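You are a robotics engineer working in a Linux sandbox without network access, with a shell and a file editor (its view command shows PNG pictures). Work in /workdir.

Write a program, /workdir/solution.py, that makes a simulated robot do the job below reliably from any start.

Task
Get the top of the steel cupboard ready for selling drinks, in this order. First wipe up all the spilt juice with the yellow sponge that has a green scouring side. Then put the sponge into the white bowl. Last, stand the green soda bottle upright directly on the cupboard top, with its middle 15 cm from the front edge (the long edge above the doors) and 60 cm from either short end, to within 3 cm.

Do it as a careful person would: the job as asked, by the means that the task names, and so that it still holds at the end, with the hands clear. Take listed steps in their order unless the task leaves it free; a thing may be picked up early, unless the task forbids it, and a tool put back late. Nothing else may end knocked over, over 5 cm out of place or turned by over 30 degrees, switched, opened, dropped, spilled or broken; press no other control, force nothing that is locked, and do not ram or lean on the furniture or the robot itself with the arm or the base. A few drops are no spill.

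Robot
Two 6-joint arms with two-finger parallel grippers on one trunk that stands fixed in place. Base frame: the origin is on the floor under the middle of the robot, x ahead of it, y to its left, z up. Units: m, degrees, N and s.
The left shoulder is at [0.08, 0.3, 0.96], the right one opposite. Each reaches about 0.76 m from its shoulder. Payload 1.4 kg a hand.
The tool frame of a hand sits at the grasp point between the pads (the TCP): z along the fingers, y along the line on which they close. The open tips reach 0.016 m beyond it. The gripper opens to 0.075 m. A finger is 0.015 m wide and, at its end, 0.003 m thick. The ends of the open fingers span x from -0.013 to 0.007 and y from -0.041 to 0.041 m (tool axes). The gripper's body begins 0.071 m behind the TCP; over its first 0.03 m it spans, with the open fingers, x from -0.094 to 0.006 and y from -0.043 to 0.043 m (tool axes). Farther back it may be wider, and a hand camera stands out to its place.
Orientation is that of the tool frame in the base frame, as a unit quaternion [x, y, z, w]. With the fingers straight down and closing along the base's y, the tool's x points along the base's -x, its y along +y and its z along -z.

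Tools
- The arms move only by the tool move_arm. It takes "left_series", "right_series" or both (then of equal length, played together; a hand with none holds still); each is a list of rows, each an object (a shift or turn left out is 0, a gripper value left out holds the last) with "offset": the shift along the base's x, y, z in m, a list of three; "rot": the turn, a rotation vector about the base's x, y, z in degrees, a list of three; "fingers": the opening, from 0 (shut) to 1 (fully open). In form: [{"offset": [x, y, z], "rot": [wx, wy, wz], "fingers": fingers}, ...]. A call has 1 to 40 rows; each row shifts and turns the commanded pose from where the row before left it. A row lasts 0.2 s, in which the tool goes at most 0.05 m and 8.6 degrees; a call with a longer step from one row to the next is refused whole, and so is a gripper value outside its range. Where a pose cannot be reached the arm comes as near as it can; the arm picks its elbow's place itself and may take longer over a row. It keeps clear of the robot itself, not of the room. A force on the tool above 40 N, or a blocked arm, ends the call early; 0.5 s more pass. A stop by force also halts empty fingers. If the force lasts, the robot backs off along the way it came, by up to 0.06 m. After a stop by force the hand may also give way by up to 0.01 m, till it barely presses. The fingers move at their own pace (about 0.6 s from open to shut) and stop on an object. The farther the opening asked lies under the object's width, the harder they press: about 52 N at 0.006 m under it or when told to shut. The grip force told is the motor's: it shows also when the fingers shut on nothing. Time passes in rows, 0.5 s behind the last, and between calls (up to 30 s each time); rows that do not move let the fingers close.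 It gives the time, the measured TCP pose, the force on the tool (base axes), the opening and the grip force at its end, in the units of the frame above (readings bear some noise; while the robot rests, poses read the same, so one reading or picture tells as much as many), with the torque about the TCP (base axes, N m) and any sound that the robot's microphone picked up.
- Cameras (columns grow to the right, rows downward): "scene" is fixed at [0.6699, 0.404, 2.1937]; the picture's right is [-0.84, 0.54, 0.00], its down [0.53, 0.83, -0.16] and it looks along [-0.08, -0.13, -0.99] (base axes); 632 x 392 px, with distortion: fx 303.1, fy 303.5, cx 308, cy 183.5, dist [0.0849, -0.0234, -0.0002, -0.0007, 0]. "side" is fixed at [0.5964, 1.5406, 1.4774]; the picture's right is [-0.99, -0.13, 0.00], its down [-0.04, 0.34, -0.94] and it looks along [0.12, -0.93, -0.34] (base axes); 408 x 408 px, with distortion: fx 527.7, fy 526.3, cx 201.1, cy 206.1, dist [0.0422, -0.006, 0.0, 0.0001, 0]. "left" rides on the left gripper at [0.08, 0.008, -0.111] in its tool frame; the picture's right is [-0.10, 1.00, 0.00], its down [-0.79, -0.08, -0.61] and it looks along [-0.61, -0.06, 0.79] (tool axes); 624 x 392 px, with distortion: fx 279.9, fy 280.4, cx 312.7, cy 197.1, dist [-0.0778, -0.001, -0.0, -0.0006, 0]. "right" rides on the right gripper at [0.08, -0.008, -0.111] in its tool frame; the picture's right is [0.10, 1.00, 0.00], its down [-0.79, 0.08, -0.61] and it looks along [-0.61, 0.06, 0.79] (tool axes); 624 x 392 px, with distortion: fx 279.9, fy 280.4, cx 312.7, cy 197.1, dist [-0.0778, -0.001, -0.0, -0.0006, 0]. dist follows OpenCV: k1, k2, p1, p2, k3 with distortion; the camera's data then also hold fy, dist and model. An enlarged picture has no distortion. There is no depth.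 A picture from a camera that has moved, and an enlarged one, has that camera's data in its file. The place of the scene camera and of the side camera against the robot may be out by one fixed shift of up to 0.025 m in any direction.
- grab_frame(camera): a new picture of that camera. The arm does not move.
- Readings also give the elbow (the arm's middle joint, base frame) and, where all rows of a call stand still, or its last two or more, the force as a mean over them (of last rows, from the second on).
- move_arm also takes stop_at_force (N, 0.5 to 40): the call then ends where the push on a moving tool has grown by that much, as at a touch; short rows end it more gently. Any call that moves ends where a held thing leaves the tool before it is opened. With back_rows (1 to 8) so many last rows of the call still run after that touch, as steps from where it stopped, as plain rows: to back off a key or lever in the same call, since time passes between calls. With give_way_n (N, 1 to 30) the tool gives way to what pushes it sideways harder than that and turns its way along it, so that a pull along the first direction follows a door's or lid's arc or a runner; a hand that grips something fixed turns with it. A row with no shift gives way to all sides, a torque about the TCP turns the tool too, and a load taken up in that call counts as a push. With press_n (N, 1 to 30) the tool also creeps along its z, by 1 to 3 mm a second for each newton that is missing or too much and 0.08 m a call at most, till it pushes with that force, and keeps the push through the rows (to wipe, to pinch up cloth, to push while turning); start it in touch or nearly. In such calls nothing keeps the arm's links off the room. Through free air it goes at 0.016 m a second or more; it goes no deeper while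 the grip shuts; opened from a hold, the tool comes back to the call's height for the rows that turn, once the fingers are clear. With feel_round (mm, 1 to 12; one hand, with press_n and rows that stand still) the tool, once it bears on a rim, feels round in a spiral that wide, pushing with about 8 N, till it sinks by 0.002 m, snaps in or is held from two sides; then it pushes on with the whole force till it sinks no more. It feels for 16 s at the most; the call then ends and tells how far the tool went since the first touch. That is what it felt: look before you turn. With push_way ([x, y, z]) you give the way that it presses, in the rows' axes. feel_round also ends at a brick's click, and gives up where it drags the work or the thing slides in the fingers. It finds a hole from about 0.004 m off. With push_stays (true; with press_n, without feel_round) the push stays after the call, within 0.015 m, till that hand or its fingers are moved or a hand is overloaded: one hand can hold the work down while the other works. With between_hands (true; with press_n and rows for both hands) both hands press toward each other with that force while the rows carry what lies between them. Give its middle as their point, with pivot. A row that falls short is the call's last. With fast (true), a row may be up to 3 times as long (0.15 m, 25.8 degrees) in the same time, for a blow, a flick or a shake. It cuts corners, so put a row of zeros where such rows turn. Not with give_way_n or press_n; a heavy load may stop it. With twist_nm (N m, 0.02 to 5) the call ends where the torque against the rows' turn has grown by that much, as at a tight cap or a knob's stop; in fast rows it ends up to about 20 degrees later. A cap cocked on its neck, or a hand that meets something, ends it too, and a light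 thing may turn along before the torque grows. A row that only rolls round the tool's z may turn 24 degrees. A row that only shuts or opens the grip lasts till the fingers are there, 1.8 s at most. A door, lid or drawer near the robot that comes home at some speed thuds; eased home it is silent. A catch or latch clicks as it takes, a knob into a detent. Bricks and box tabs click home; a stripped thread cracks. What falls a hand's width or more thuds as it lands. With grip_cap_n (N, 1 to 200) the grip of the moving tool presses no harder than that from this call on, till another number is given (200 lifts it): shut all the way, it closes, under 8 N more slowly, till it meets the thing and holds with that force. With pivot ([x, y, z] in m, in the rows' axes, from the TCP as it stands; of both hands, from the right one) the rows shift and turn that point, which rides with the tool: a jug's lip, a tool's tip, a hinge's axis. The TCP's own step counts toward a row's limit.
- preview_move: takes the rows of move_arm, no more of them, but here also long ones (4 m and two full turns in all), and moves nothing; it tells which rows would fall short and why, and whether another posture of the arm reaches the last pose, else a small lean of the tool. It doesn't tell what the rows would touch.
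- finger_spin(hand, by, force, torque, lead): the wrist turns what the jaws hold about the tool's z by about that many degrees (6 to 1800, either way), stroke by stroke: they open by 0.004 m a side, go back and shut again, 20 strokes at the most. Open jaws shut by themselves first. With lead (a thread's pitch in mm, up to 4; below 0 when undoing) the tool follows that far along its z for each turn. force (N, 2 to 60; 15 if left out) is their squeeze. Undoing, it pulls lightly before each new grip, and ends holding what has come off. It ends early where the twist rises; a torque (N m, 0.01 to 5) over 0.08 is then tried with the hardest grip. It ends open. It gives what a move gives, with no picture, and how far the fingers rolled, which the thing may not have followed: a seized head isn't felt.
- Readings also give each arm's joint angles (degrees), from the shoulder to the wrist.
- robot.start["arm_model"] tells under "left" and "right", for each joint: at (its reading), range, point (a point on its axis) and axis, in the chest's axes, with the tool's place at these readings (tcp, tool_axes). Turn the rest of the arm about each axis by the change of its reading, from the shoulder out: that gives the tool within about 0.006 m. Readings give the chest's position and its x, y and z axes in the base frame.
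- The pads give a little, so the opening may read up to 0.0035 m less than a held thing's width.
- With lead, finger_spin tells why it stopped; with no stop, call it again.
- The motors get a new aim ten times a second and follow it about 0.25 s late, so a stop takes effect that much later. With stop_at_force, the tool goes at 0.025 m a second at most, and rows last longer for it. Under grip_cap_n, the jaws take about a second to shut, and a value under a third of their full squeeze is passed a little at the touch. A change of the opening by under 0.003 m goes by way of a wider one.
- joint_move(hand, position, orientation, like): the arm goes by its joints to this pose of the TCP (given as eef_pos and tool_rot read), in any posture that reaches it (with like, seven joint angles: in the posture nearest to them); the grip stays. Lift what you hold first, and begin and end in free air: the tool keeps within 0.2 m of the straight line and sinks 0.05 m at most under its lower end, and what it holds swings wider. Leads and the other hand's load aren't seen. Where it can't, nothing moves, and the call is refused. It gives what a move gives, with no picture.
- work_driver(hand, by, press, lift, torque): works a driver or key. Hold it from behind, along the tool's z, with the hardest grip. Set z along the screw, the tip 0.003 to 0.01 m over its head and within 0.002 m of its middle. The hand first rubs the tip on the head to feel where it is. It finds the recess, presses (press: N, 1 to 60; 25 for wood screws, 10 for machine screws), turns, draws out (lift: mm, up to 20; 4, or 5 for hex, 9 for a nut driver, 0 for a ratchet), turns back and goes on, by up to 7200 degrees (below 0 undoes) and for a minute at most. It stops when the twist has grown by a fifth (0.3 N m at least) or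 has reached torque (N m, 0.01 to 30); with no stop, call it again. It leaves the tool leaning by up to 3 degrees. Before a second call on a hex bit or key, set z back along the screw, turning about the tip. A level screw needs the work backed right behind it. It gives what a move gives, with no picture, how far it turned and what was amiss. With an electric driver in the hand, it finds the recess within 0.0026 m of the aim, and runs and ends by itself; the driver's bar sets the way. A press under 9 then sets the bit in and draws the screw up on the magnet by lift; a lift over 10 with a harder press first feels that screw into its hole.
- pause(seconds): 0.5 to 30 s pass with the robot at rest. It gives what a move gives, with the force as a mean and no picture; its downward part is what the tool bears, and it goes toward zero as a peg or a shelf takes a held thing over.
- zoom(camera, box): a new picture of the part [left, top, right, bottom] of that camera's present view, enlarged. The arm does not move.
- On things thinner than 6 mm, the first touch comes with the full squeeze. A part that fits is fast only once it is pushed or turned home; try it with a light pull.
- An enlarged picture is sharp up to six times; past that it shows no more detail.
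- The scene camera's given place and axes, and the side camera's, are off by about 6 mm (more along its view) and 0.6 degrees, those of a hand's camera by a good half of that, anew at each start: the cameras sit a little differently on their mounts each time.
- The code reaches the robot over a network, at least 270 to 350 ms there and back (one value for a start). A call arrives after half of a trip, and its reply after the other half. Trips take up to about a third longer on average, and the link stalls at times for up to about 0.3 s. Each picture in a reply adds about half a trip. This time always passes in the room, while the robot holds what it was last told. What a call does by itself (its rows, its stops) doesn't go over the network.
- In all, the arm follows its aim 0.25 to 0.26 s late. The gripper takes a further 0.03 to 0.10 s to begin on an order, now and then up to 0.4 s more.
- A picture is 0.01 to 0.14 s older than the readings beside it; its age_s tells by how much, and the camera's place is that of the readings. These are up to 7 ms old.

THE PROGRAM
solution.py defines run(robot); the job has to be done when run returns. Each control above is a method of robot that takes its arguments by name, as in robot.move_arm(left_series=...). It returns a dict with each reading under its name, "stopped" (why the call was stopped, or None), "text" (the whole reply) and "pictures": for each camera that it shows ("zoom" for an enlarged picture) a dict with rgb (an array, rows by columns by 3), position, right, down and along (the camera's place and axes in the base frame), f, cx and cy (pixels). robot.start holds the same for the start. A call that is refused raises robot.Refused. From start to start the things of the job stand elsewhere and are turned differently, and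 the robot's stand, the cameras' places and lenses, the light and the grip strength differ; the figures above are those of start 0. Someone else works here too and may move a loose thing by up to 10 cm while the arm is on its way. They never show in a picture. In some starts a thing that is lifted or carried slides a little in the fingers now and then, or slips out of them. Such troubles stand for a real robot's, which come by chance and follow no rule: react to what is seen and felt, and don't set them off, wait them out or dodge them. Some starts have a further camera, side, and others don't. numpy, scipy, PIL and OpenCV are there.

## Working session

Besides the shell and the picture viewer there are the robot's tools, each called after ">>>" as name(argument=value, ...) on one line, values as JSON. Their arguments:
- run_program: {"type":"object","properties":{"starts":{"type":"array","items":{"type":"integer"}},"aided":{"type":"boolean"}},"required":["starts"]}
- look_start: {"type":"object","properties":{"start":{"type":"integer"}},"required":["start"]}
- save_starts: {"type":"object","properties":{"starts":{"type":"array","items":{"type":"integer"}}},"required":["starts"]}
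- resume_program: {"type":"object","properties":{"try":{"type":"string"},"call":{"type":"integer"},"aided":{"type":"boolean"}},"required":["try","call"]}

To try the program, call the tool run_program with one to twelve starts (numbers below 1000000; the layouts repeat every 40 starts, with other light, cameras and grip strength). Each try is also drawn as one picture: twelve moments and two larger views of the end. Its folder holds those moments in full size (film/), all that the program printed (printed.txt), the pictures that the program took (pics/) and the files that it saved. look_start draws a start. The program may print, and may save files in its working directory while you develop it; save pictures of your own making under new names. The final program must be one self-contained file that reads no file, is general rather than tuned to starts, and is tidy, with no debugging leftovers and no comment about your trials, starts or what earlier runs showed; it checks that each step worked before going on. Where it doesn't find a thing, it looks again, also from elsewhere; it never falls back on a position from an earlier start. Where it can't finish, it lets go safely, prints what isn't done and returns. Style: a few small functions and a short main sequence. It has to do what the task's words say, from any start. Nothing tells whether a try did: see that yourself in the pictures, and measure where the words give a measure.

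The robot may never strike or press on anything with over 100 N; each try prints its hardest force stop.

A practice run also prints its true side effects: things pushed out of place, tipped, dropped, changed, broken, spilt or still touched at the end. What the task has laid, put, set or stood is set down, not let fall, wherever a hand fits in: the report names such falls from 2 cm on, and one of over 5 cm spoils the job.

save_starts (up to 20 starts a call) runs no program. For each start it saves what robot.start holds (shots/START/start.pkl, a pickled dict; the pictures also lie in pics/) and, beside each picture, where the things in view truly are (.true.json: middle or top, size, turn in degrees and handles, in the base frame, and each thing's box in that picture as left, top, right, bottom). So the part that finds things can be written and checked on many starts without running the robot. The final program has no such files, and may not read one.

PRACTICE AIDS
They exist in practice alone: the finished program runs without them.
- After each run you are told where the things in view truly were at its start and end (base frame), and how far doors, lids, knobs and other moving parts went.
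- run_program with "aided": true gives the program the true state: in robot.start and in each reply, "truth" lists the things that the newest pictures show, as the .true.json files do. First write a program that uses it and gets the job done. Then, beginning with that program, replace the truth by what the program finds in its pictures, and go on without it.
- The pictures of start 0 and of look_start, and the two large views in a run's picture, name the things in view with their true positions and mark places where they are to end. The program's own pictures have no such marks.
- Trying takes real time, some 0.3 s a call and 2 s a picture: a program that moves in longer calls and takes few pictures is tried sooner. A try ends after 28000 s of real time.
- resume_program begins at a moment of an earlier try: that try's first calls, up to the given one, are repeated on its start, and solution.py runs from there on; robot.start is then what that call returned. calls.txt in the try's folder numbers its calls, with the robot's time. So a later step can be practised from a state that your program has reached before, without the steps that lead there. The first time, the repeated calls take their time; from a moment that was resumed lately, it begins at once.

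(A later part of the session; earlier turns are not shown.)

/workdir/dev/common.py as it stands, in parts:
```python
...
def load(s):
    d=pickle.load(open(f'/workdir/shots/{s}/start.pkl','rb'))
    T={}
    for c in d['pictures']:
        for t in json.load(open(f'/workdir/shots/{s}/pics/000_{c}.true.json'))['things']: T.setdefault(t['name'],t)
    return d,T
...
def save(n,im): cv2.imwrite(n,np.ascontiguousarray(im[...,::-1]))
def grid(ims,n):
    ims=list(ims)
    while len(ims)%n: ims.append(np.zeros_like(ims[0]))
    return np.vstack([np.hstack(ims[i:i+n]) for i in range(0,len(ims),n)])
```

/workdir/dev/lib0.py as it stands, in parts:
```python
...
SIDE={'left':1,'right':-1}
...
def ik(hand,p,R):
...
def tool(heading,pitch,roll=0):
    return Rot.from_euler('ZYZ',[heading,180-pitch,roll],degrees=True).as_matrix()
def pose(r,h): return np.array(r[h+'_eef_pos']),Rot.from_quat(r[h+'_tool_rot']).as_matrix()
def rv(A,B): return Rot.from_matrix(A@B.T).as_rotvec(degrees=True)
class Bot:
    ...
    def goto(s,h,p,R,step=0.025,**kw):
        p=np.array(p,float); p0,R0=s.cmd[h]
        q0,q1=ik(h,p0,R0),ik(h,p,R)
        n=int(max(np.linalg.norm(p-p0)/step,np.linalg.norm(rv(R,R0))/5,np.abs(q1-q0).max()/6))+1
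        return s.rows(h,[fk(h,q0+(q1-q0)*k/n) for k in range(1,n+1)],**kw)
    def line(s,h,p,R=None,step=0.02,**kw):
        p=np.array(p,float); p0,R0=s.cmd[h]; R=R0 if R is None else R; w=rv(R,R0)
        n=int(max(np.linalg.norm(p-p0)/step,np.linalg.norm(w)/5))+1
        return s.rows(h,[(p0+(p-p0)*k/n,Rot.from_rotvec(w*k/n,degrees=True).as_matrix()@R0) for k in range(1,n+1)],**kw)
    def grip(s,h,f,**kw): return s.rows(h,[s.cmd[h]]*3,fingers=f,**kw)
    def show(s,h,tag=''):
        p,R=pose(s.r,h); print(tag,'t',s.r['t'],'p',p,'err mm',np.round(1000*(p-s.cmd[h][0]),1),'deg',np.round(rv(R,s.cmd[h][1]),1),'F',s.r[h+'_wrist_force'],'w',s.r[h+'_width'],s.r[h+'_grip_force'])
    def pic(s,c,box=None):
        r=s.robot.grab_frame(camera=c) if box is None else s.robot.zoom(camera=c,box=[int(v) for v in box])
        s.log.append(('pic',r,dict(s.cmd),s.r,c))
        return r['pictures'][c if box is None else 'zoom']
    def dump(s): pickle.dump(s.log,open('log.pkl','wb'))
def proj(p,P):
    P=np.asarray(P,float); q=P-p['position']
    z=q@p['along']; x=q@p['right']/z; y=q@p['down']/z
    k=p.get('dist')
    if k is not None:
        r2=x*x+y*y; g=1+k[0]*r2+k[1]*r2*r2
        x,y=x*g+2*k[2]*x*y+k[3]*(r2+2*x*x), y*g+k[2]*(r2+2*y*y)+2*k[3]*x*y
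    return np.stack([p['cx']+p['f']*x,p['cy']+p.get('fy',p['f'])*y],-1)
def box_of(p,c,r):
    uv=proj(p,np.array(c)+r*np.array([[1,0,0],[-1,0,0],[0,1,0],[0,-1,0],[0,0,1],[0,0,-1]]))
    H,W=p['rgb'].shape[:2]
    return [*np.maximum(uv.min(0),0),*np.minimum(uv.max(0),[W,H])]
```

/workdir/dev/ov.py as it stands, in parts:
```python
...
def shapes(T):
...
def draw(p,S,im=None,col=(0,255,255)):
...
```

View /workdir/dev/v.png

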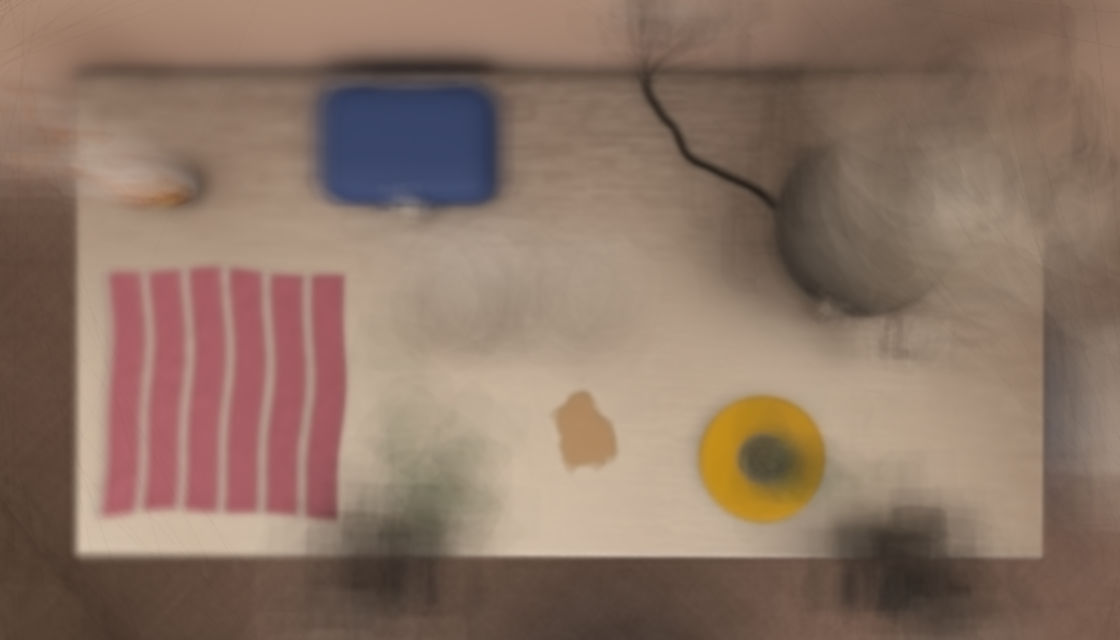

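```bash
cd /workdir/dev; cat > m2.py <<'E'
from common import *
from lib0 import ik,fk,Rot,pose,rv
from scipy.optimize import least_squares
import ov
np.set_printoptions(precision=2,suppress=True,linewidth=200)
def rays(p,uv):
    K=np.array([[p['f'],0,p['cx']],[0,p.get('fy',p['f']),p['cy']],[0,0,1]])
    return cv2.undistortPointsIter(np.asarray(uv,float).reshape(-1,1,2),K,np.asarray(p.get('dist',np.zeros(5))),None,None,(3,30,1e-9))[:,0]
def axes(p): return np.stack([p['right'],p['down'],p['along']],1)
def onplane(p,uv,z):
    d=np.c_[rays(p,uv),np.ones(len(uv))]@axes(p).T
    return p['position']+d*((z-p['position'][2])/d[:,2])[:,None]
def masks(p):
    im=cv2.GaussianBlur(p['rgb'].astype(np.float32),(0,0),0.7)+4
    rg=np.log(im[...,0]/im[...,1]);bg=np.log(im[...,2]/im[...,1])
    ok=(im[...,1]>70)&(rg>-0.05)&(rg<0.35)&(bg>-0.3)&(bg<0.02)
    rg-=np.median(rg[ok]);bg-=np.median(bg[ok])
    return dict(sponge=(rg<-0.24),juice=(rg-bg>0.19)&(bg<-0.08)&(rg>0.05)&(bg>-0.55),plate=(bg<-0.6)&(rg>-0.12),cloth=(rg+bg>0.22)&(rg>0.15)&(im[...,0]>70),dark=(im.max(2)<75)&(rg>-0.2))
D=np.stack([np.cos(np.arange(24)*np.pi/12),np.sin(np.arange(24)*np.pi/12)],1)
def blob(m,seed,close=0):
    m=m.astype(np.uint8)
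    if close: m=cv2.morphologyEx(m,cv2.MORPH_CLOSE,np.ones((close,close),np.uint8))
    m=cv2.morphologyEx(m,cv2.MORPH_OPEN,np.ones((3,3),np.uint8))
    n,l=cv2.connectedComponents(m);c=np.bincount(l[seed>0],minlength=n);c[0]=0
    if c.max()<30: return None
    return max(cv2.findContours((l==c.argmax()).astype(np.uint8),0,1)[0],key=len)[:,0].astype(float)
def seedmask(p,P,grow=15):
    q=P-p['position'];z=q@p['along'];ok=(z>0.02)&(np.hypot(q@p['right'],q@p['down'])<1.75*z)
    m=np.zeros(p['rgb'].shape[:2],np.uint8)
    if ok.sum()>2: cv2.fillConvexPoly(m,cv2.convexHull(proj(p,P[ok]).astype(np.int32)),1)
    return cv2.dilate(m,np.ones((grow,grow),np.uint8))
def slab(c,yaw,L=0.094,W=0.064,r=0.006,z0=0.923,z1=0.931):
    a=np.radians(np.arange(0,360,15)+7.5);P=np.stack([np.sign(np.cos(a))*(L/2-r)+r*np.cos(a),np.sign(np.sin(a))*(W/2-r)+r*np.sin(a)],1)
    P=P@np.array([[np.cos(yaw),np.sin(yaw)],[-np.sin(yaw),np.cos(yaw)]])+c[:2]
    return np.vstack([np.c_[P,np.full(24,z)] for z in (z0,z1)])
def sponge_truth(T):
    c=np.array(T['sponge']['corners']);e=[c[1]-c[0]+c[2]-c[3],c[2]-c[1]+c[3]-c[0]]; e=max(e,key=lambda v:np.linalg.norm(v[:2]))
    return np.array(T['sponge']['centre']),np.arctan2(e[1],e[0])
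ring=np.stack([np.cos(np.arange(48)*np.pi/24),np.sin(np.arange(48)*np.pi/24),np.zeros(48)],1)
def reference(p,T):
    M=masks(p);top=np.array(T['steel cupboard top']['top'])
    seeds=dict(sponge=slab(*sponge_truth(T)),juice=top+[-0.142,-0.05,0]+0.04*ring,plate=np.r_[T['plastic plate']['centre'][:2],0.913]+0.077*ring,cloth=np.array(T['dish cloth']['corners']))
    R={k:onplane(p,blob(M[k],seedmask(p,seeds[k]),9 if k=='cloth' else 0),z) for k,z in dict(sponge=0.931,juice=0.9,plate=0.912,cloth=0.902).items()}
    A=np.array([cv2.minAreaRect(R['sponge'][:,:2].astype(np.float32)*1000)[0],cv2.minEnclosingCircle(R['plate'][:,:2].astype(np.float32)*1000)[0]])/1000
    B=np.array([T['sponge']['centre'][:2],T['plastic plate']['centre'][:2]])
    a=A@[1,1j];b=B@[1,1j];k=(b[1]-b[0])/(a[1]-a[0]);print('scale,yaw',abs(k),np.degrees(np.angle(k)),'shift',(B-A)[0]*1000,'sponge',cv2.minAreaRect(R['sponge'][:,:2].astype(np.float32)*1000)[1])
    for v in R.values():
        w=(v[:,:2]@[1,1j]-a[0])*k+b[0];v[:,0],v[:,1]=w.real,w.imag
    R['sponge']=seeds['sponge'];R['plate']=seeds['plate']
    return R
def observe(p,R):
    M=masks(p);hid=cv2.dilate(cv2.morphologyEx(M['dark'].astype(np.uint8),cv2.MORPH_OPEN,np.ones((5,5),np.uint8)),np.ones((9,9),np.uint8));hid[:3]=hid[-3:]=1;hid[:,:3]=hid[:,-3:]=1
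    O=[]
    for k,P in R.items():
        c=blob(M[k],seedmask(p,P),13 if k=='cloth' else 0)
        if c is None: continue
        xy=rays(p,c);S=xy@D.T;h=hid[c[:,1].astype(int),c[:,0].astype(int)]>0
        ok=S.max(0)-(S[h].max(0) if h.any() else -9)>1.5/p['f']
        q=P-p['position'];z=q@p['along']
        if ok.any(): O.append((k,P[z>0.03],D[ok],S.max(0)[ok]+0.5/p['f']))
    return O
def resid(C,A,O):
    r=[]
    for k,P,d,s in O:
        q=(P-C)@A;r.append(280*(((q[:,:2]/q[:,2:])@d.T).max(0)-s))
    return np.concatenate(r)
if __name__=='__main__':
  ims=[];out={}
  for s in (0,2,6):
    d,T=load(s);L=pickle.load(open(f'../runs/004_start{s}/log.pkl','rb'))
    R=reference([e for e in L if e[0]=='pic'][0][1]['pictures']['scene'],T) if s!=2 else reference(d['pictures']['scene'],T)
    for i,e in enumerate([e for e in L if e[0]=='pic' and e[4]=='left']):
        if i in(9,10,11):continue
        p=e[1]['pictures']['left'];O=observe(p,R);tcp,Rt=pose(e[3],'left')
        def cam(x):
            Q=Rot.from_rotvec(x[3:],degrees=True).as_matrix();return tcp+x[:3]/1000+Q@(p['position']-tcp),Q@axes(p)
        x=np.zeros(6)
        for sc in (5,1): x=least_squares(lambda x:np.r_[resid(*cam(x),O),x[:3]/15,x[3:]/4],x,loss='cauchy',f_scale=sc).x
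        r=resid(*cam(x),O);print(s,i,'dp',x[:3].round(1),'dR',x[3:].round(1),'tool',(x[3:]@Rt).round(1),'n',len(r),'med',np.median(abs(r)).round(2),''.join(o[0][0] for o in O))
        C,A=cam(x);q=dict(p,position=C,right=A[:,0],down=A[:,1],along=A[:,2])
        if i in(4,6): ims.append(ov.draw(q,ov.shapes(T)+[R['juice']])[::-1,::-1])
  save('v.png',grid(ims,2))
E
python3 m2.py
```

```text
Traceback (most recent call last):
  File "/workdir/dev/m2.py", line 71, in <module>
    R=reference([e for e in L if e[0]=='pic'][0][1]['pictures']['scene'],T) if s!=2 else reference(d['pictures']['scene'],T)
      ~~~~~~~~~^^^^^^^^^^^^^^^^^^^^^^^^^^^^^^^^^^^^^^^^^^^^^^^^^^^^^^^^^^^^
  File "/workdir/dev/m2.py", line 43, in reference
    R={k:onplane(p,blob(M[k],seedmask(p,seeds[k]),9 if k=='cloth' else 0),z) for k,z in dict(sponge=0.931,juice=0.9,plate=0.912,cloth=0.902).items()}
         ~~~~~~~^^^^^^^^^^^^^^^^^^^^^^^^^^^^^^^^^^^^^^^^^^^^^^^^^^^^^^^^^^^^
  File "/workdir/dev/m2.py", line 11, in onplane
    d=np.c_[rays(p,uv),np.ones(len(uv))]@axes(p).T
            ~~~~^^^^^^
  File "/workdir/dev/m2.py", line 8, in rays
    return cv2.undistortPointsIter(np.asarray(uv,float).reshape(-1,1,2),K,np.asarray(p.get('dist',np.zeros(5))),None,None,(3,30,1e-9))[:,0]
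                                   ~~~~~~~~~~~~~~~~~~~~~~~~~~~~^^^^^^^^
ValueError: cannot reshape array of size 1 into shape (1,2)
```

View /workdir/dev/v.png

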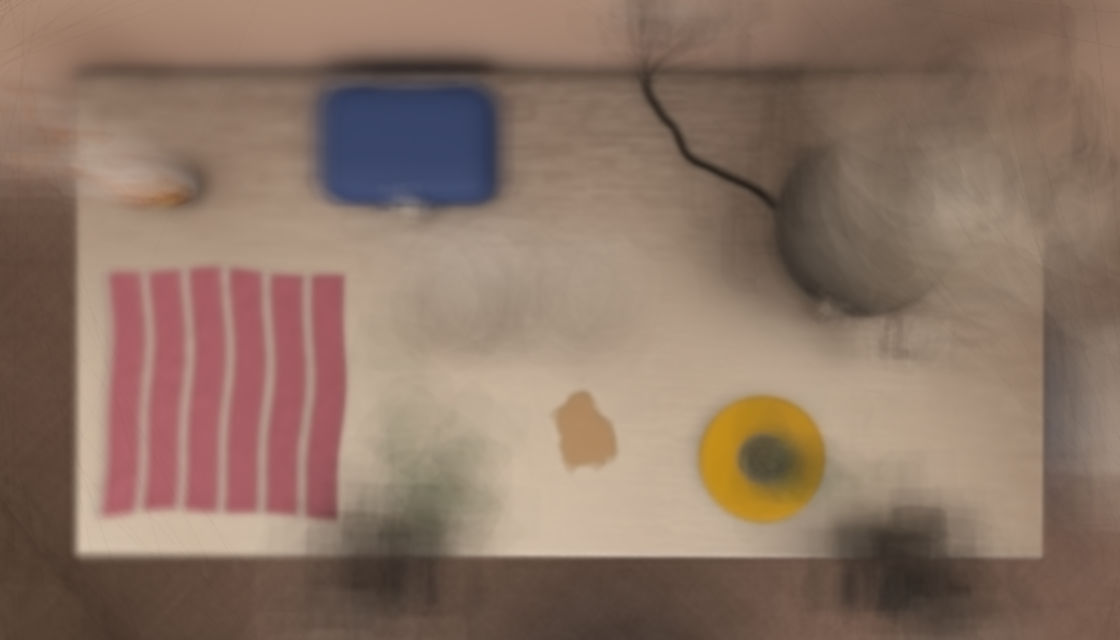

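```bash
cd /workdir/dev; python3 - <<'E'
s=open('m2.py').read()
s=s.replace("ok=(im[...,1]>70)&","ok=(seedmask(p,np.array([[x,y,0.9] for x in np.linspace(0.5,0.75,6) for y in np.linspace(-0.05,0.3,6)]),1)>0)&(im[...,1]>70)&")
open('m2.py','w').write(s)
E
python3 m2.py
```

```text
scale,yaw 0.9883420748778267 -0.2771956445498786 shift [-7.44 25.03] sponge (88.43789672851562, 57.8360595703125)
0 0 dp [3.4 6.  1.6] dR [ 2.3  3.6 -2. ] tool [-1.8  3.6  2.5] n 50 med 1.01 sjpc
0 1 dp [-1.3  2.7  1.7] dR [ 2.9  4.1 -1.1] tool [-2.3  4.1  2.1] n 71 med 1.04 sjpc
0 2 dp [1.3 8.8 3.1] dR [ 1.   4.9 -2.7] tool [-1.2  4.2  3.5] n 59 med 0.85 sjc
0 3 dp [-1.7  4.5  1.4] dR [ 2.9  3.9 -1.4] tool [-2.3  3.9  2.4] n 62 med 1.18 sjc
0 4 dp [-1.2  1.8 -2.8] dR [3.6 1.7 0.7] tool [-3.7  1.7  0.5] n 43 med 0.61 sjpc
0 5 dp [ 7.1  7.2 -0.7] dR [ 4.   3.2 -1.1] tool [-4.4  0.8  2.8] n 61 med 1.3 sjc
0 6 dp [-5.   0.8 -0.6] dR [ 2.5  2.8 -0.4] tool [-0.5  3.7  0.7] n 53 med 0.57 sjpc
0 7 dp [-1.2  7.6  6.2] dR [ 3.   4.4 -1.6] tool [1.3 4.7 2.6] n 47 med 0.52 sjc
0 8 dp [-3.3  7.1  0.5] dR [ 1.8  4.1 -2.4] tool [-3.1  2.7  3. ] n 59 med 0.76 sjc
0 12 dp [ 6.2 11.7 -3.9] dR [ 1.5  3.2 -2.2] tool [-0.9  3.2  2.5] n 48 med 1.25 sjpc
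scale,yaw 0.9937905030453874 0.24894490542104802 shift [-12.46   4.27] sponge (91.11267852783203, 60.30803680419922)
2 0 dp [-3.   0.6 10.8] dR [-0.6  2.7 -0.8] tool [0.8 2.7 0.6] n 46 med 0.77 sjpc
2 1 dp [-4.8  2.2  4.3] dR [-0.6  1.7 -0.7] tool [0.8 1.7 0.5] n 68 med 0.73 sjpc
2 2 dp [ 0.9  0.  -2.8] dR [-0.5  1.2 -1.3] tool [0.6 1.3 1.2] n 69 med 0.8 sjc
2 3 dp [-7.6  3.4  3.9] dR [-0.5  1.6 -0.3] tool [0.6 1.6 0.1] n 55 med 0.55 sjpc
2 4 dp [-0.3 -3.4  5.9] dR [0.5 3.1 0.2] tool [-0.6  3.1 -0.1] n 60 med 0.71 sjpc
2 5 dp [3.5 3.2 7.8] dR [-0.8  4.5 -1. ] tool [-1.2  4.3  1.4] n 58 med 0.77 sjpc
2 6 dp [-3.4  1.9 -2.5] dR [-1.3 -0.5 -0.7] tool [ 1.1 -1.1  0.3] n 77 med 0.94 sjpc
2 7 dp [-5.4  3.2 -2. ] dR [-1.3 -0.2 -0.6] tool [ 1. -1. -0.] n 51 med 0.59 sjpc
2 8 dp [-6.6  2.4  2. ] dR [-0.8  1.5 -2. ] tool [0.2 2.1 1.5] n 61 med 0.64 sjc
2 12 dp [-9.3  0.1 11.3] dR [-0.6  2.2  0.1] tool [ 0.6  2.2 -0.3] n 45 med 0.68 sjpc
scale,yaw 0.9899376212222886 -0.05485583906380144 shift [25.75 10.93] sponge (87.01509857177734, 60.54766845703125)
6 0 dp [-4.1  7.2  4.1] dR [-1.9 -0.2  1. ] tool [ 1.6 -0.2 -1.4] n 66 med 1.04 sjpc
6 1 dp [-2.1  7.1  2.5] dR [-2.  -0.4  0.8] tool [ 1.6 -0.4 -1.4] n 70 med 0.91 sjpc
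6 2 dp [ 2.9 -0.2  0.3] dR [-1.3 -0.4  0.8] tool [ 0.9  0.  -1.3] n 69 med 1.05 sjc
6 3 dp [-1.5  6.5  1.6] dR [-1.4 -0.3  0.6] tool [ 1.1 -0.3 -1. ] n 59 med 1.23 sjpc
6 4 dp [-5.5  3.6  1.7] dR [-2.2 -0.7  1.7] tool [ 1.5 -0.8 -2.3] n 47 med 0.45 sjpc
6 5 dp [-6.1  0.4 -7.8] dR [-0.7 -3.3  1.6] tool [ 1.6 -2.5 -2.3] n 61 med 1.04 sjc
6 6 dp [-3.7  6.7 -1.2] dR [-2.4 -1.7  1.1] tool [ 0.6 -2.7 -1.5] n 68 med 0.71 sjpc
6 7 dp [-3.9  5.9 -4.5] dR [-2.7 -2.   1.2] tool [ 0.2 -2.8 -2.2] n 46 med 0.67 sjpc
6 8 dp [-2.2  6.   6. ] dR [-2.1  0.4 -0.2] tool [ 1.3  1.6 -0.7] n 47 med 0.29 sjc
6 12 dp [-4.   7.2  4.4] dR [-1.9 -0.1  1. ] tool [ 1.6 -0.2 -1.5] n 62 med 0.87 sjpc
```

```bash
cd /workdir/dev; cat > m3.py <<'E'
from lib0 import *
LO=np.array([-140,-85,24,-84,-84,-114]);HI=np.array([140,114,170,84,84,114])
def ok(h,p,R):
    q=ik(h,np.array(p),R);return q is not None and (q>LO).all() and (q<HI).all()
print('r    ',list(range(0,60,10)),45,48)
for r in np.arange(0.40,0.69,0.02):
    row=[]
    for pt in (0,10,20,30,40,50,45,48):
        H=[hd for hd in range(0,181,2) if ok('left',[0.06+r,0.3,0.92],tool(hd,pt)) and ok('left',[0.06+r,0.3,0.96],tool(hd,pt))]
        row.append((min(H),max(H)) if H else '-')
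    print(round(r,2),row)
from common import load
from m2 import sponge_truth
for s in range(40):
    d,T=load(s);c,y=sponge_truth(T);v=c[:2]-[0.06,0.3];rel=(np.degrees(y-np.arctan2(v[1],v[0]))+90)%180-90
    f=[]
    for pt in (45,30,15,0):
        f.append(any(ok('left',c+[-0.022*np.cos(a),-0.022*np.sin(a),0.005],tool(np.degrees(a),pt)) and ok('left',c+[-0.022*np.cos(a),-0.022*np.sin(a),0.045],tool(np.degrees(a),pt)) for a in(y,y+np.pi)))
    print(f'{s}:r{np.hypot(*v):.2f}/{rel:.0f}/'+''.join('Y' if x else '.' for x in f),end='  ')
E
python3 m3.py
```

```text
r     [0, 10, 20, 30, 40, 50] 45 48
0.4 [(40, 118), (0, 114), (0, 96), (0, 90), (0, 86), (0, 84), (0, 84), (0, 84)]
0.42 [(74, 118), (0, 100), (0, 90), (0, 86), (0, 84), (0, 82), (0, 82), (0, 82)]
0.44 [(100, 118), (0, 76), (0, 82), (0, 82), (0, 82), (0, 80), (0, 80), (0, 80)]
0.46 ['-', (0, 30), (0, 74), (0, 78), (0, 78), (0, 78), (0, 78), (0, 78)]
0.48 ['-', '-', (0, 62), (0, 72), (0, 76), (0, 76), (0, 76), (0, 76)]
0.5 ['-', '-', (0, 44), (0, 66), (0, 72), (0, 74), (0, 72), (0, 74)]
0.52 ['-', '-', '-', (0, 56), (0, 66), (0, 70), (0, 68), (0, 70)]
0.54 ['-', '-', '-', (0, 40), (0, 58), (0, 66), (0, 62), (0, 64)]
0.56 ['-', '-', '-', (0, 10), (0, 48), (0, 60), (0, 54), (0, 58)]
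0.58 ['-', '-', '-', '-', (0, 36), (0, 52), (0, 46), (0, 50)]
0.6 ['-', '-', '-', '-', (0, 20), (0, 46), (0, 36), (0, 42)]
0.62 ['-', '-', '-', '-', '-', (0, 36), (0, 22), (0, 32)]
0.64 ['-', '-', '-', '-', '-', (0, 22), '-', (0, 14)]
0.66 ['-', '-', '-', '-', '-', '-', '-', '-']
0.68 ['-', '-', '-', '-', '-', '-', '-', '-']
0:r0.49/-86/....  1:r0.49/88/....  2:r0.52/58/YY..  3:r0.47/-7/YYY.  4:r0.49/-70/Y...  5:r0.46/-20/YYY.  6:r0.49/45/YYY.  7:r0.57/5/YY..  8:r0.54/13/YY..  9:r0.50/-79/....  10:r0.59/-1/Y...  11:r0.63/74/....  12:r0.55/48/Y...  13:r0.58/14/Y...  14:r0.45/75/YYY.  15:r0.66/-7/....  16:r0.47/-71/YY..  17:r0.45/83/....  18:r0.51/-13/YYY.  19:r0.65/78/....  20:r0.55/90/....  21:r0.43/68/YYYY  22:r0.49/6/YYY.  23:r0.53/50/YY..  24:r0.52/53/YY..  25:r0.48/28/YYY.  26:r0.49/8/YYY.  27:r0.56/-62/....  28:r0.49/6/YYY.  29:r0.57/57/....  30:r0.51/57/YY..  31:r0.60/-42/Y...  32:r0.45/69/YYY.  33:r0.53/10/YY..  34:r0.44/9/YYY.  35:r0.46/86/....  36:r0.56/-34/YY..  37:r0.58/-80/....  38:r0.48/72/YY..  39:r0.51/71/....  
```

```bash
cd /workdir/dev; python3 - <<'E'
s=open('m2.py').read()
s=s[s.index('def rays'):s.index("if __name__")]
open('lib1.py','w').write('import cv2,sys\nfrom scipy.optimize import least_squares\n'+s+'''
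def truth(r): return {t['name']:t for t in r['truth']}
def handfit(b,h,R):
    p=b.pic(h);O=observe(p,R);tcp,Rt=pose(b.r,h)
    def cam(x):
        Q=Rot.from_rotvec(x[3:],degrees=True).as_matrix();return tcp+x[:3]/1000+Q@(p['position']-tcp),Q@axes(p)
    x=np.zeros(6)
    for sc in (5,1): x=least_squares(lambda x:np.r_[resid(*cam(x),O),x[:3]/8,x[3:]/3],x,loss='cauchy',f_scale=sc).x
    r=resid(*cam(x),O);print('fit dp',x[:3].round(1),'dR',x[3:].round(1),'n',len(r),'med',np.median(abs(r)).round(2),''.join(o[0][0] for o in O))
    return x[:3]/1000,Rot.from_rotvec(x[3:],degrees=True).as_matrix()
def sp(b):
    T=truth(b.r)
    if 'sponge' in T: c,y=sponge_truth(T); print('   sponge',c,round(np.degrees(y)%180),'top',T['sponge']['top_z'],'corner z',np.array(T['sponge']['corners'])[:,2])
def side(b,c,r=0.1): b.pic('side',box_of(b.robot.start['pictures']['side'],c,r))
def over(b,c,r=0.1): return b.pic('scene',box_of(b.robot.start['pictures']['scene'],c,r))
''')
E
cat > e3.py <<'E'
def run(robot):
    sys.stdout=open('out.txt','w')
    b=Bot(robot); h='left'
    try: job(b,h)
    finally: b.dump(); sys.stdout.flush(); sys.stdout=sys.__stdout__
def job(b,h):
    T=truth(b.r); c,yaw=sponge_truth(T); yaw=(np.degrees(yaw)+90)%180-90
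    p,R=b.cmd[h]; b.line(h,p+[-0.02,0,0.08]); b.goto(h,[0.38,0.35,1.05],tool(0,25))
    ref=reference(b.pic('scene'),T)
    if abs(yaw)>60:
        tip=lambda R: R@[0,0,0.016]
        R=tool(-30,40); b.goto(h,np.r_[c[:2],0.98]-tip(R),R,fingers=0.5); dp,dR=handfit(b,h,ref)
        for z in (0.945,0.935,0.93,0.925,0.92):
            b.line(h,np.r_[c[:2],z]-tip(R)-dp,step=0.01); b.show(h,z); sp(b)
        side(b,c)
        for hd in (-15,0,15,30):
            R=tool(hd,40); b.line(h,np.r_[c[:2],z]-tip(R)-dp,R); b.show(h,hd); sp(b)
        side(b,c)
        b.line(h,b.cmd[h][0]+[-0.02,0,0],step=0.005); b.show(h); sp(b)
        b.line(h,b.cmd[h][0]+[0,0,0.06]); sp(b); side(b,c)
        return
    u=np.array([np.cos(np.radians(yaw)),np.sin(np.radians(yaw)),0]); R=tool(yaw,45)
    g=np.r_[c[:2],0.921]-0.022*u
    b.goto(h,g-0.03*u+[0,0,0.06],R); dp,dR=handfit(b,h,ref)
    b.line(h,g-0.02*u+[0,0,0.035]-dp,dR.T@R); b.show(h); dp,dR=handfit(b,h,ref); side(b,c,0.13)
    e=g-0.02*u+[0,0,0.035]-(pose(b.r,h)[0]+dp); e[2]=0; print('e',e)
    b.line(h,b.cmd[h][0]+e+0.02*u-[0,0,0.035],dR.T@R,step=0.008); b.show(h); dp,dR=handfit(b,h,ref); side(b,c,0.13); sp(b)
    b.grip(h,0.0,grip_cap_n=10); b.show(h,'grip'); b.grip(h,0.0); b.show(h,'grip'); sp(b); side(b,c,0.13); b.pic(h)
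    z0=b.cmd[h][0][2]
    b.line(h,b.cmd[h][0]+[0,0,0.05]); b.show(h,'lift'); sp(b); side(b,c,0.13); b.pic(h)
    j=ref['juice'].mean(0); hd=np.degrees(np.arctan2(j[1]-0.3,j[0]-0.06)); u=np.array([np.cos(np.radians(hd)),np.sin(np.radians(hd)),0]); v=np.array([-u[1],u[0],0])
    over(b,j)
    R=dR.T@tool(hd,45); s=np.r_[j[:2],z0]-0.022*u
    b.goto(h,s+0.08*v+[0,0,0.04],R)
    for dz in (0.01,0,-0.005,-0.01): b.line(h,s+0.08*v+[0,0,dz],step=0.01); b.show(h,dz); sp(b)
    side(b,j,0.13)
    b.line(h,s-0.08*v+[0,0,dz],step=0.01); b.show(h,'wipe'); sp(b); side(b,j,0.13)
    b.line(h,b.cmd[h][0]+[0,0,0.05]); b.goto(h,[0.45,0.3,1.02],tool(0,45)); sp(b)
    over(b,j); b.pic(h)
E
cat lib0.py lib1.py e3.py > ../solution.py
cat > sheet.py <<'E'
import sys
from common import *
# usage: sheet.py rundir cams ncol height [first last]
L=pickle.load(open(sys.argv[1]+'/log.pkl','rb'));cams=sys.argv[2].split(',');n=int(sys.argv[3]);H=int(sys.argv[4]);ims=[]
for e in L:
    if e[0]=='pic' and e[4] in cams:
        im=list(e[1]['pictures'].values())[0]['rgb']
        if e[4] in('left','right'): im=im[::-1,::-1]
        ims.append(im)
if len(sys.argv)>5: ims=ims[int(sys.argv[5]):int(sys.argv[6])]
W=max(int(i.shape[1]*H/i.shape[0]) for i in ims);W=min(W,int(H*1.6));o=[]
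for k,i in enumerate(ims):
    f=min(H/i.shape[0],W/i.shape[1]);i=cv2.resize(i,None,fx=f,fy=f,interpolation=cv2.INTER_AREA)[:H,:W];c=np.zeros((H,W,3),np.uint8);c[:i.shape[0],:i.shape[1]]=i;cv2.putText(c,str(k),(3,16),0,0.6,(0,255,255),2);o.append(c)
save('/workdir/dev/v.png',grid(o,n))
E
```

```text
(no output)
```

>>> run_program(starts=[0,8], aided=true)

```text
start 0: the program ran to its end; ended at 24 s after 19 calls; force stops 0; side effects: sponge was laid on the spill, not wiped over it; picture: runs/005_start0/film.png
truly, at the start (base frame, m): sponge middle [0.548, 0.253, 0.916]; cereal bowl middle [0.725, 0.216, 0.934], turned -179.0 degrees; soda bottle middle [0.57, -0.15, 1.02], turned 0.0 degrees; steel cupboard top top [0.742, 0.1, 0.9], turned -90.0 degrees; plastic plate middle [0.57, -0.15, 0.906], turned 0.0 degrees; dish cloth middle [0.651, 0.519, 0.901]; lid middle [0.57, -0.15, 1.132], turned 0.0 degrees; urn tap lever middle [0.703, -0.28, 1.073], turned to 0.0 degrees (shut 0.0, open 60.0); urn heat dial middle [0.75, -0.22, 0.951], turned to 180.0 degrees (shut 180.0, open 0.0); left steel cupboard sliding door middle [0.492, 0.366, 0.528], slid to 0.0 (shut 0.0, open 0.44); right steel cupboard sliding door middle [0.514, -0.166, 0.528], slid to 0.0 (shut 0.0, open 0.44)
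truly, at the end (base frame, m): sponge middle [0.532, 0.256, 0.916]; cereal bowl middle [0.725, 0.216, 0.934], turned -179.0 degrees; soda bottle middle [0.57, -0.15, 1.02], turned 0.0 degrees; steel cupboard top top [0.742, 0.1, 0.9], turned -90.0 degrees; plastic plate middle [0.57, -0.15, 0.906], turned 0.0 degrees; dish cloth middle [0.651, 0.519, 0.901]; lid middle [0.57, -0.15, 1.132], turned 0.0 degrees; lunch box clip middle [0.87, 0.28, 0.945], turned to 0.0 degrees (shut 0.0, open 95.0); urn tap lever middle [0.703, -0.28, 1.073], turned to 0.0 degrees (shut 0.0, open 60.0); urn heat dial middle [0.75, -0.22, 0.951], turned to 180.0 degrees (shut 180.0, open 0.0); right steel cupboard sliding door middle [0.514, -0.166, 0.528], slid to 0.0 (shut 0.0, open 0.44); lunch box lid middle [0.945, 0.28, 0.967], turned to -0.0 degrees (shut 0.0, open 105.0); lunch box middle [0.948, 0.28, 0.921], turned -90.0 degrees
truly, parts that move: urn tap lever turns from 0 (shut) to 60 (open) degrees: 0 at the start, 0 to 0 on the way, 0 at the end; urn heat dial turns from 180 (shut) to 0 (open) degrees: 180 at the start, 180 to 180 on the way, 180 at the end; left steel cupboard sliding door slides from 0 (shut) to 440 (open) mm: 0 at the start, 0 to 0 on the way, 0 at the end; right steel cupboard sliding door slides from 0 (shut) to 440 (open) mm: 0 at the start, 0 to 0 on the way, 0 at the end; lunch box clip turns from 0 (shut) to 95 (open) degrees: 0 at the start, 0 to 0 on the way, 0 at the end; lunch box lid turns from 0 (shut) to 105 (open) degrees: -0 at the start, -0 to -0 on the way, -0 at the end

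start 8: the program crashed; ended at 25 s after 19 calls; force stops 0; side effects: sponge is still touched; sponge was laid on the spill, not wiped over it; picture: runs/005_start8/film.png
truly, at the start (base frame, m): sponge middle [0.603, 0.264, 0.916]; cereal bowl middle [0.809, 0.237, 0.934], turned 52.0 degrees; soda bottle middle [0.62, -0.15, 1.02], turned 0.0 degrees; steel cupboard top top [0.792, 0.1, 0.9], turned -90.0 degrees; plastic plate middle [0.62, -0.15, 0.906], turned 0.0 degrees; lid middle [0.62, -0.15, 1.132], turned 0.0 degrees; dish cloth middle [0.701, 0.519, 0.901]; left steel cupboard sliding door middle [0.542, 0.366, 0.528], slid to 0.0 (shut 0.0, open 0.44); urn tap lever middle [0.753, -0.28, 1.073], turned to 0.0 degrees (shut 0.0, open 60.0); right steel cupboard sliding door middle [0.564, -0.166, 0.528], slid to 0.0 (shut 0.0, open 0.44); urn heat dial middle [0.8, -0.22, 0.951], turned to 180.0 degrees (shut 180.0, open 0.0)
truly, at the end (base frame, m): sponge middle [0.605, 0.26, 0.945]; cereal bowl middle [0.809, 0.237, 0.934], turned 52.0 degrees; soda bottle middle [0.62, -0.15, 1.02], turned 0.0 degrees; steel cupboard top top [0.792, 0.1, 0.9], turned -90.0 degrees; plastic plate middle [0.62, -0.15, 0.906], turned 0.0 degrees; dish cloth middle [0.701, 0.519, 0.901]; lunch box clip middle [0.92, 0.28, 0.945], turned to 0.0 degrees (shut 0.0, open 95.0); lid middle [0.62, -0.15, 1.132], turned 0.0 degrees; urn tap lever middle [0.753, -0.28, 1.073], turned to 0.0 degrees (shut 0.0, open 60.0); right steel cupboard sliding door middle [0.564, -0.166, 0.528], slid to 0.0 (shut 0.0, open 0.44); urn heat dial middle [0.8, -0.22, 0.951], turned to 180.0 degrees (shut 180.0, open 0.0); lunch box lid middle [0.995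, 0.28, 0.967], turned to -0.0 degrees (shut 0.0, open 105.0); lunch box middle [0.998, 0.28, 0.921], turned -90.0 degrees; left steel cupboard sliding door middle [0.542, 0.366, 0.528], slid to 0.0 (shut 0.0, open 0.44)
truly, parts that move: left steel cupboard sliding door slides from 0 (shut) to 440 (open) mm: 0 at the start, 0 to 0 on the way, 0 at the end; urn tap lever turns from 0 (shut) to 60 (open) degrees: 0 at the start, 0 to 0 on the way, 0 at the end; right steel cupboard sliding door slides from 0 (shut) to 440 (open) mm: 0 at the start, 0 to 0 on the way, 0 at the end; urn heat dial turns from 180 (shut) to 0 (open) degrees: 180 at the start, 180 to 180 on the way, 180 at the end; lunch box clip turns from 0 (shut) to 95 (open) degrees: 0 at the start, 0 to 0 on the way, 0 at the end; lunch box lid turns from 0 (shut) to 105 (open) degrees: -0 at the start, -0 to -0 on the way, -0 at the end
Traceback (most recent call last):
  File "solution.py", line 157, in run
    try: job(b,h)
         ~~~^^^^^
  File "solution.py", line 187, in job
    b.goto(h,s+0.08*v+[0,0,0.04],R)
    ~~~~~~^^^^^^^^^^^^^^^^^^^^^^^^^
  File "solution.py", line 50, in goto
    n=int(max(np.linalg.norm(p-p0)/step,np.linalg.norm(rv(R,R0))/5,np.abs(q1-q0).max()/6))+1
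                                                                          ~~^~~
TypeError: unsupported operand type(s) for -: 'NoneType' and 'float'
```

```bash
cd /workdir; cat runs/005_start0/out.txt runs/005_start8/out.txt; cd dev; python3 sheet.py ../runs/005_start0 side 4 300; cp v.png v1.png; python3 sheet.py ../runs/005_start8 side,left 4 250; python3 -c "
import cv2,numpy as np
a,b=cv2.imread('v1.png'),cv2.imread('v.png');c=np.zeros((a.shape[0],b.shape[1],3),np.uint8);c[:,:a.shape[1]]=a;cv2.imwrite('v.png',np.vstack([c,b]))"
```

```text
scale,yaw 0.9871666481732719 -0.05321550801453107 shift [-7.7144 25.03  ] sponge (88.43789672851562, 58.37629699707031)
fit dp [ 0.   2.1 -7.7] dR [2.9 2.5 0.2] n 74 med 0.84 sjpc
0.945 t 8.5 p [0.5398 0.2569 0.9718] err mm [0.7 0.8 6.8] deg [ 0.2 -0.4  0.7] F [0.5, 0.2, 2.4] w 0.0377 0.0
   sponge [0.548 0.253 0.916] 89 top 0.932 corner z [0.903 0.917 0.903 0.903]
0.935 t 9.6 p [0.5394 0.2571 0.9614] err mm [0.3 1.  6.4] deg [ 0.2 -0.2  0.5] F [0.6, -0.6, 1.9] w 0.0377 0.0
   sponge [0.548 0.253 0.916] 89 top 0.932 corner z [0.903 0.917 0.903 0.903]
0.93 t 10.6 p [0.5408 0.2569 0.9575] err mm [1.7 0.8 7.5] deg [ 0.2 -0.7  0.5] F [2.7, 0.1, 2.4] w 0.0377 0.0
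   sponge [0.548 0.253 0.916] 89 top 0.932 corner z [0.903 0.903 0.917 0.903]
0.925 t 11.7 p [0.5426 0.2569 0.9553] err mm [ 3.5  0.8 10.3] deg [ 0.1 -1.2  0.4] F [1.8, 0.5, 3.8] w 0.0373 0.0
   sponge [0.549 0.253 0.916] 88 top 0.933 corner z [0.904 0.903 0.929 0.929]
0.92 t 12.7 p [0.5438 0.2565 0.9534] err mm [ 4.7  0.4 13.4] deg [ 0.  -1.6  0.3] F [1.4, 0.6, 4.0] w 0.0373 0.1
   sponge [0.55  0.252 0.916] 88 top 0.933 corner z [0.905 0.903 0.929 0.929]
-15 t 14.6 p [0.5453 0.2531 0.9523] err mm [ 7.2 -0.5 12.3] deg [-0.4 -2.  -0.5] F [-2.8, 0.1, 1.9] w 0.0373 0.0
   sponge [0.553 0.251 0.916] 98 top 0.932 corner z [0.903 0.904 0.903 0.917]
0 t 16.1 p [0.5463 0.2506 0.9527] err mm [ 8.6 -0.3 12.7] deg [-0.1 -2.6 -0.5] F [1.1, 1.0, 1.2] w 0.0373 0.0
   sponge [0.555 0.251 0.916] 112 top 0.932 corner z [0.903 0.903 0.903 0.903]
15 t 17.6 p [0.5444 0.2488 0.953 ] err mm [ 6.3  0.5 13. ] deg [-0.5 -2.6 -0.4] F [-6.1, 2.5, -0.9] w 0.0373 0.1
   sponge [0.553 0.253 0.916] 130 top 0.932 corner z [0.903 0.917 0.903 0.903]
30 t 19.0 p [0.5441 0.2459 0.951 ] err mm [ 5.   0.1 11. ] deg [-0.3 -2.5 -0.3] F [-6.3, 3.1, -0.1] w 0.0373 0.0
   sponge [0.552 0.253 0.916] 145 top 0.932 corner z [0.903 0.917 0.903 0.903]
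 t 21.4 p [0.5332 0.2452 0.9507] err mm [14.1 -0.6 10.7] deg [-0.4 -3.1  0.4] F [5.5, -0.1, 2.0] w 0.0373 0.0
   sponge [0.543 0.253 0.916] 150 top 0.934 corner z [0.903 0.928 0.903 0.906]
   sponge [0.532 0.256 0.916] 146 top 0.932 corner z [0.903 0.929 0.903 0.903]
scale,yaw 0.9897870714772383 0.37613411067808616 shift [ -4.5991 -12.3206] sponge (89.6435317993164, 58.24104309082031)
fit dp [ 3.6  4.2 -4.5] dR [ 0.  -0.2  1.4] n 50 med 0.58 sjc
 t 9.3 p [0.558  0.2547 0.9674] err mm [0.  2.  6.9] deg [-0.  -0.5  0.5] F [2.8, 0.1, 1.4] w 0.0752 0.0
fit dp [ 4.3  4.1 -4.8] dR [ 0.3 -0.3  2. ] n 46 med 0.69 sjc
e [-0.0007 -0.0019  0.    ]
 t 12.4 p [0.5762 0.2543 0.9316] err mm [-0.8  0.1  6.1] deg [ 0.  -0.5  0.4] F [-2.7, 0.1, 0.9] w 0.0752 0.0
fit dp [ 6.  -0.9 -0. ] dR [  2.9 -13.2  -8.6] n 33 med 4.37 sjc
   sponge [0.603 0.263 0.916] 9 top 0.932 corner z [0.929 0.928 0.904 0.904]
grip t 18.1 p [0.5789 0.2545 0.9337] err mm [1.9 0.3 8.2] deg [ 0.1 -0.8  0.2] F [-3.0, -0.4, 1.8] w 0.0377 6.0
grip t 19.7 p [0.579  0.2545 0.9338] err mm [2.  0.3 8.3] deg [ 0.2 -0.9  0.2] F [-3.3, 1.0, 1.1] w 0.0377 6.0
   sponge [0.607 0.259 0.917] 10 top 0.935 corner z [0.929 0.907 0.909 0.904]
lift t 23.0 p [0.5765 0.2538 0.9654] err mm [ -0.5  -0.4 -10.1] deg [0.5 1.3 0.1] F [0.9, -0.3, -2.8] w 0.0367 5.7
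   sponge [0.605 0.26  0.945] 11 top 0.965 corner z [0.956 0.937 0.94  0.957]
```

View /workdir/dev/v.png

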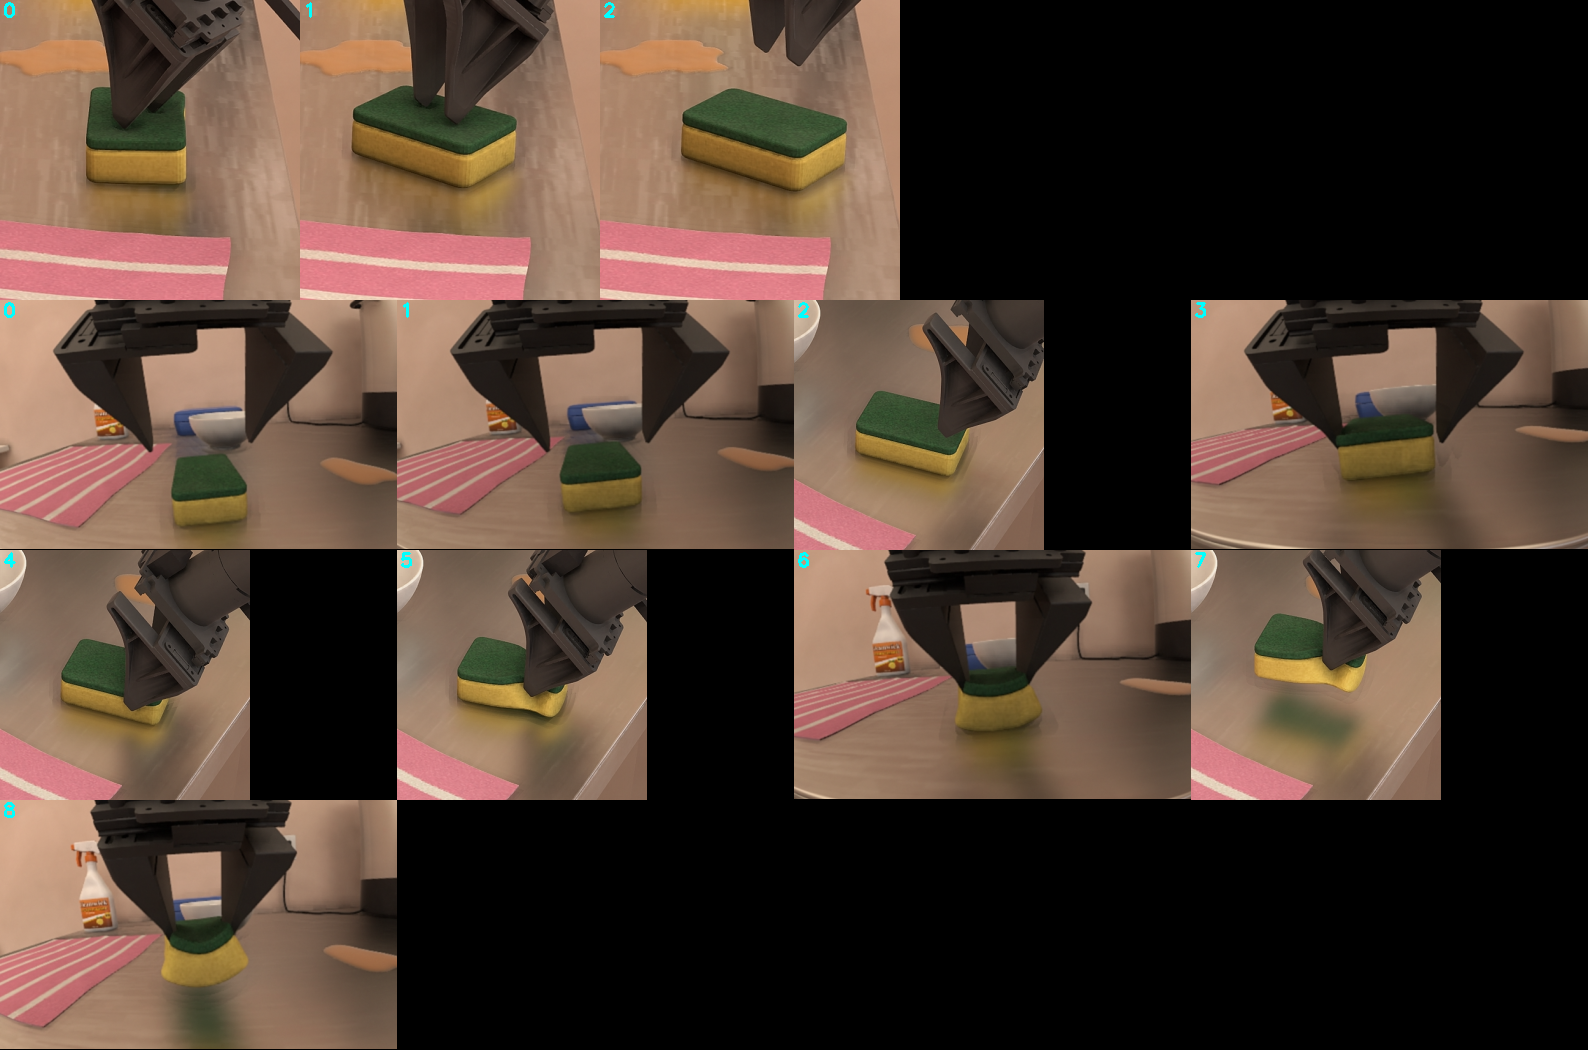

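```bash
cd /workdir/dev; cat >> lib1.py <<'E'
def reach(h,p,R):
    p=np.array(p,float);u=np.r_[p[:2]-[0.06,0.3*SIDE[h]],0];u/=np.linalg.norm(u);n=0
    while ik(h,p,R) is None or ik(h,p,R)[2]<22: p-=0.001*u;n+=1
    if n: print('  clamp',n)
    return p
def settle(b,h,p,R,n=2):
    for i in range(n):
        q,Q=pose(b.r,h);e=p-q;w=rv(R,Q)
        if np.linalg.norm(e)<0.002: break
        R2=Rot.from_rotvec(0.5*w,degrees=True).as_matrix()@b.cmd[h][1]
        b.line(h,reach(h,b.cmd[h][0]+0.9*e,R2),R2)
def run(robot):
    sys.stdout=open('out.txt','w')
    b=Bot(robot); h='left'
    try: job(b,h)
    except Exception:
        import traceback; traceback.print_exc(file=sys.stdout)
    finally: b.dump(); sys.stdout.flush(); sys.stdout=sys.__stdout__
def unit(hd): return np.array([np.cos(np.radians(hd)),np.sin(np.radians(hd)),0])
E
cat > e4.py <<'E'
def job(b,h):
    T=truth(b.r); c,yaw=sponge_truth(T); yaw=(np.degrees(yaw)+90)%180-90
    p,R=b.cmd[h]; b.line(h,p+[-0.02,0,0.08]); b.goto(h,[0.38,0.35,1.05],tool(0,25))
    ref=reference(b.pic('scene'),T); PT=50
    u=unit(yaw); R=tool(yaw,PT)
    g=np.r_[c[:2],0.924]-0.022*u
    b.goto(h,g-0.03*u+[0,0,0.06],R); dp,dR=handfit(b,h,ref)
    b.line(h,g-0.02*u+[0,0,0.03]-dp,dR.T@R); settle(b,h,g-0.02*u+[0,0,0.03]-dp,dR.T@R); b.show(h); dp,dR=handfit(b,h,ref)
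    e=g-(pose(b.r,h)[0]+dp)
    b.line(h,b.cmd[h][0]+e,step=0.008); b.show(h,'at'); print(g-dp); side(b,c-0.07*u,0.12); sp(b)
    b.grip(h,0.0,grip_cap_n=10); b.show(h,'grip'); sp(b)
    z0=pose(b.r,h)[0][2]
    b.line(h,b.cmd[h][0]+[0,0,0.06]); b.show(h,'lift'); sp(b)
    j=ref['juice'].mean(0); hd=np.degrees(np.arctan2(j[1]-0.3,j[0]-0.06)); u=unit(hd); v=unit(hd+90)
    over(b,j,0.08)
    R=dR.T@tool(hd,PT); s=reach(h,np.r_[j[:2],z0]-0.022*u-dp*[1,1,0],R)
    b.goto(h,reach(h,s+0.08*v+[0,0,0.04],R),R)
    for dz in (0.0,-0.01,-0.02): b.line(h,reach(h,s+0.08*v+[0,0,dz],R),step=0.01); b.show(h,dz); sp(b)
    side(b,j-0.05*u,0.15)
    for k in (0.03,-0.02,-0.07):
        b.line(h,s+k*v+[0,0,dz],step=0.01); b.show(h,'wipe'); sp(b); over(b,j,0.08)
    side(b,j-0.05*u,0.15)
    b.line(h,reach(h,b.cmd[h][0]+[0,0,0.07],R)); b.goto(h,[0.45,0.3,1.02],tool(0,45)); sp(b)
    over(b,j,0.08); b.pic(h)
    B=np.array(T['cereal bowl']['centre']);hd=np.degrees(np.arctan2(B[1]-0.3,B[0]-0.06)); u=unit(hd)
    r=np.hypot(B[0]-0.06,B[1]-0.3);pt=np.interp(r,[0.69,0.77],[55,73]);R=dR.T@tool(hd,pt);print('bowl r',r,'pitch',pt)
    t=reach(h,np.r_[B[:2],0.972]-0.025*u-dp,R)
    b.goto(h,reach(h,t+[0,0,0.06]-0.04*u,R),R);b.show(h);sp(b)
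    b.line(h,reach(h,t+[0,0,0.04],R));b.show(h);sp(b)
    b.line(h,t,step=0.008);b.show(h);sp(b);settle(b,h,t,R);b.show(h);sp(b); side(b,B-0.08*u,0.15);over(b,B,0.1)
    b.grip(h,0.85);b.show(h);sp(b); side(b,B-0.08*u,0.15)
    b.line(h,reach(h,t+[0,0,0.06]-0.04*u,R));b.goto(h,[0.45,0.3,1.02],tool(0,45)); sp(b);over(b,B,0.1)
E
cat lib0.py lib1.py e4.py > ../solution.py
```

```text
(no output)
```

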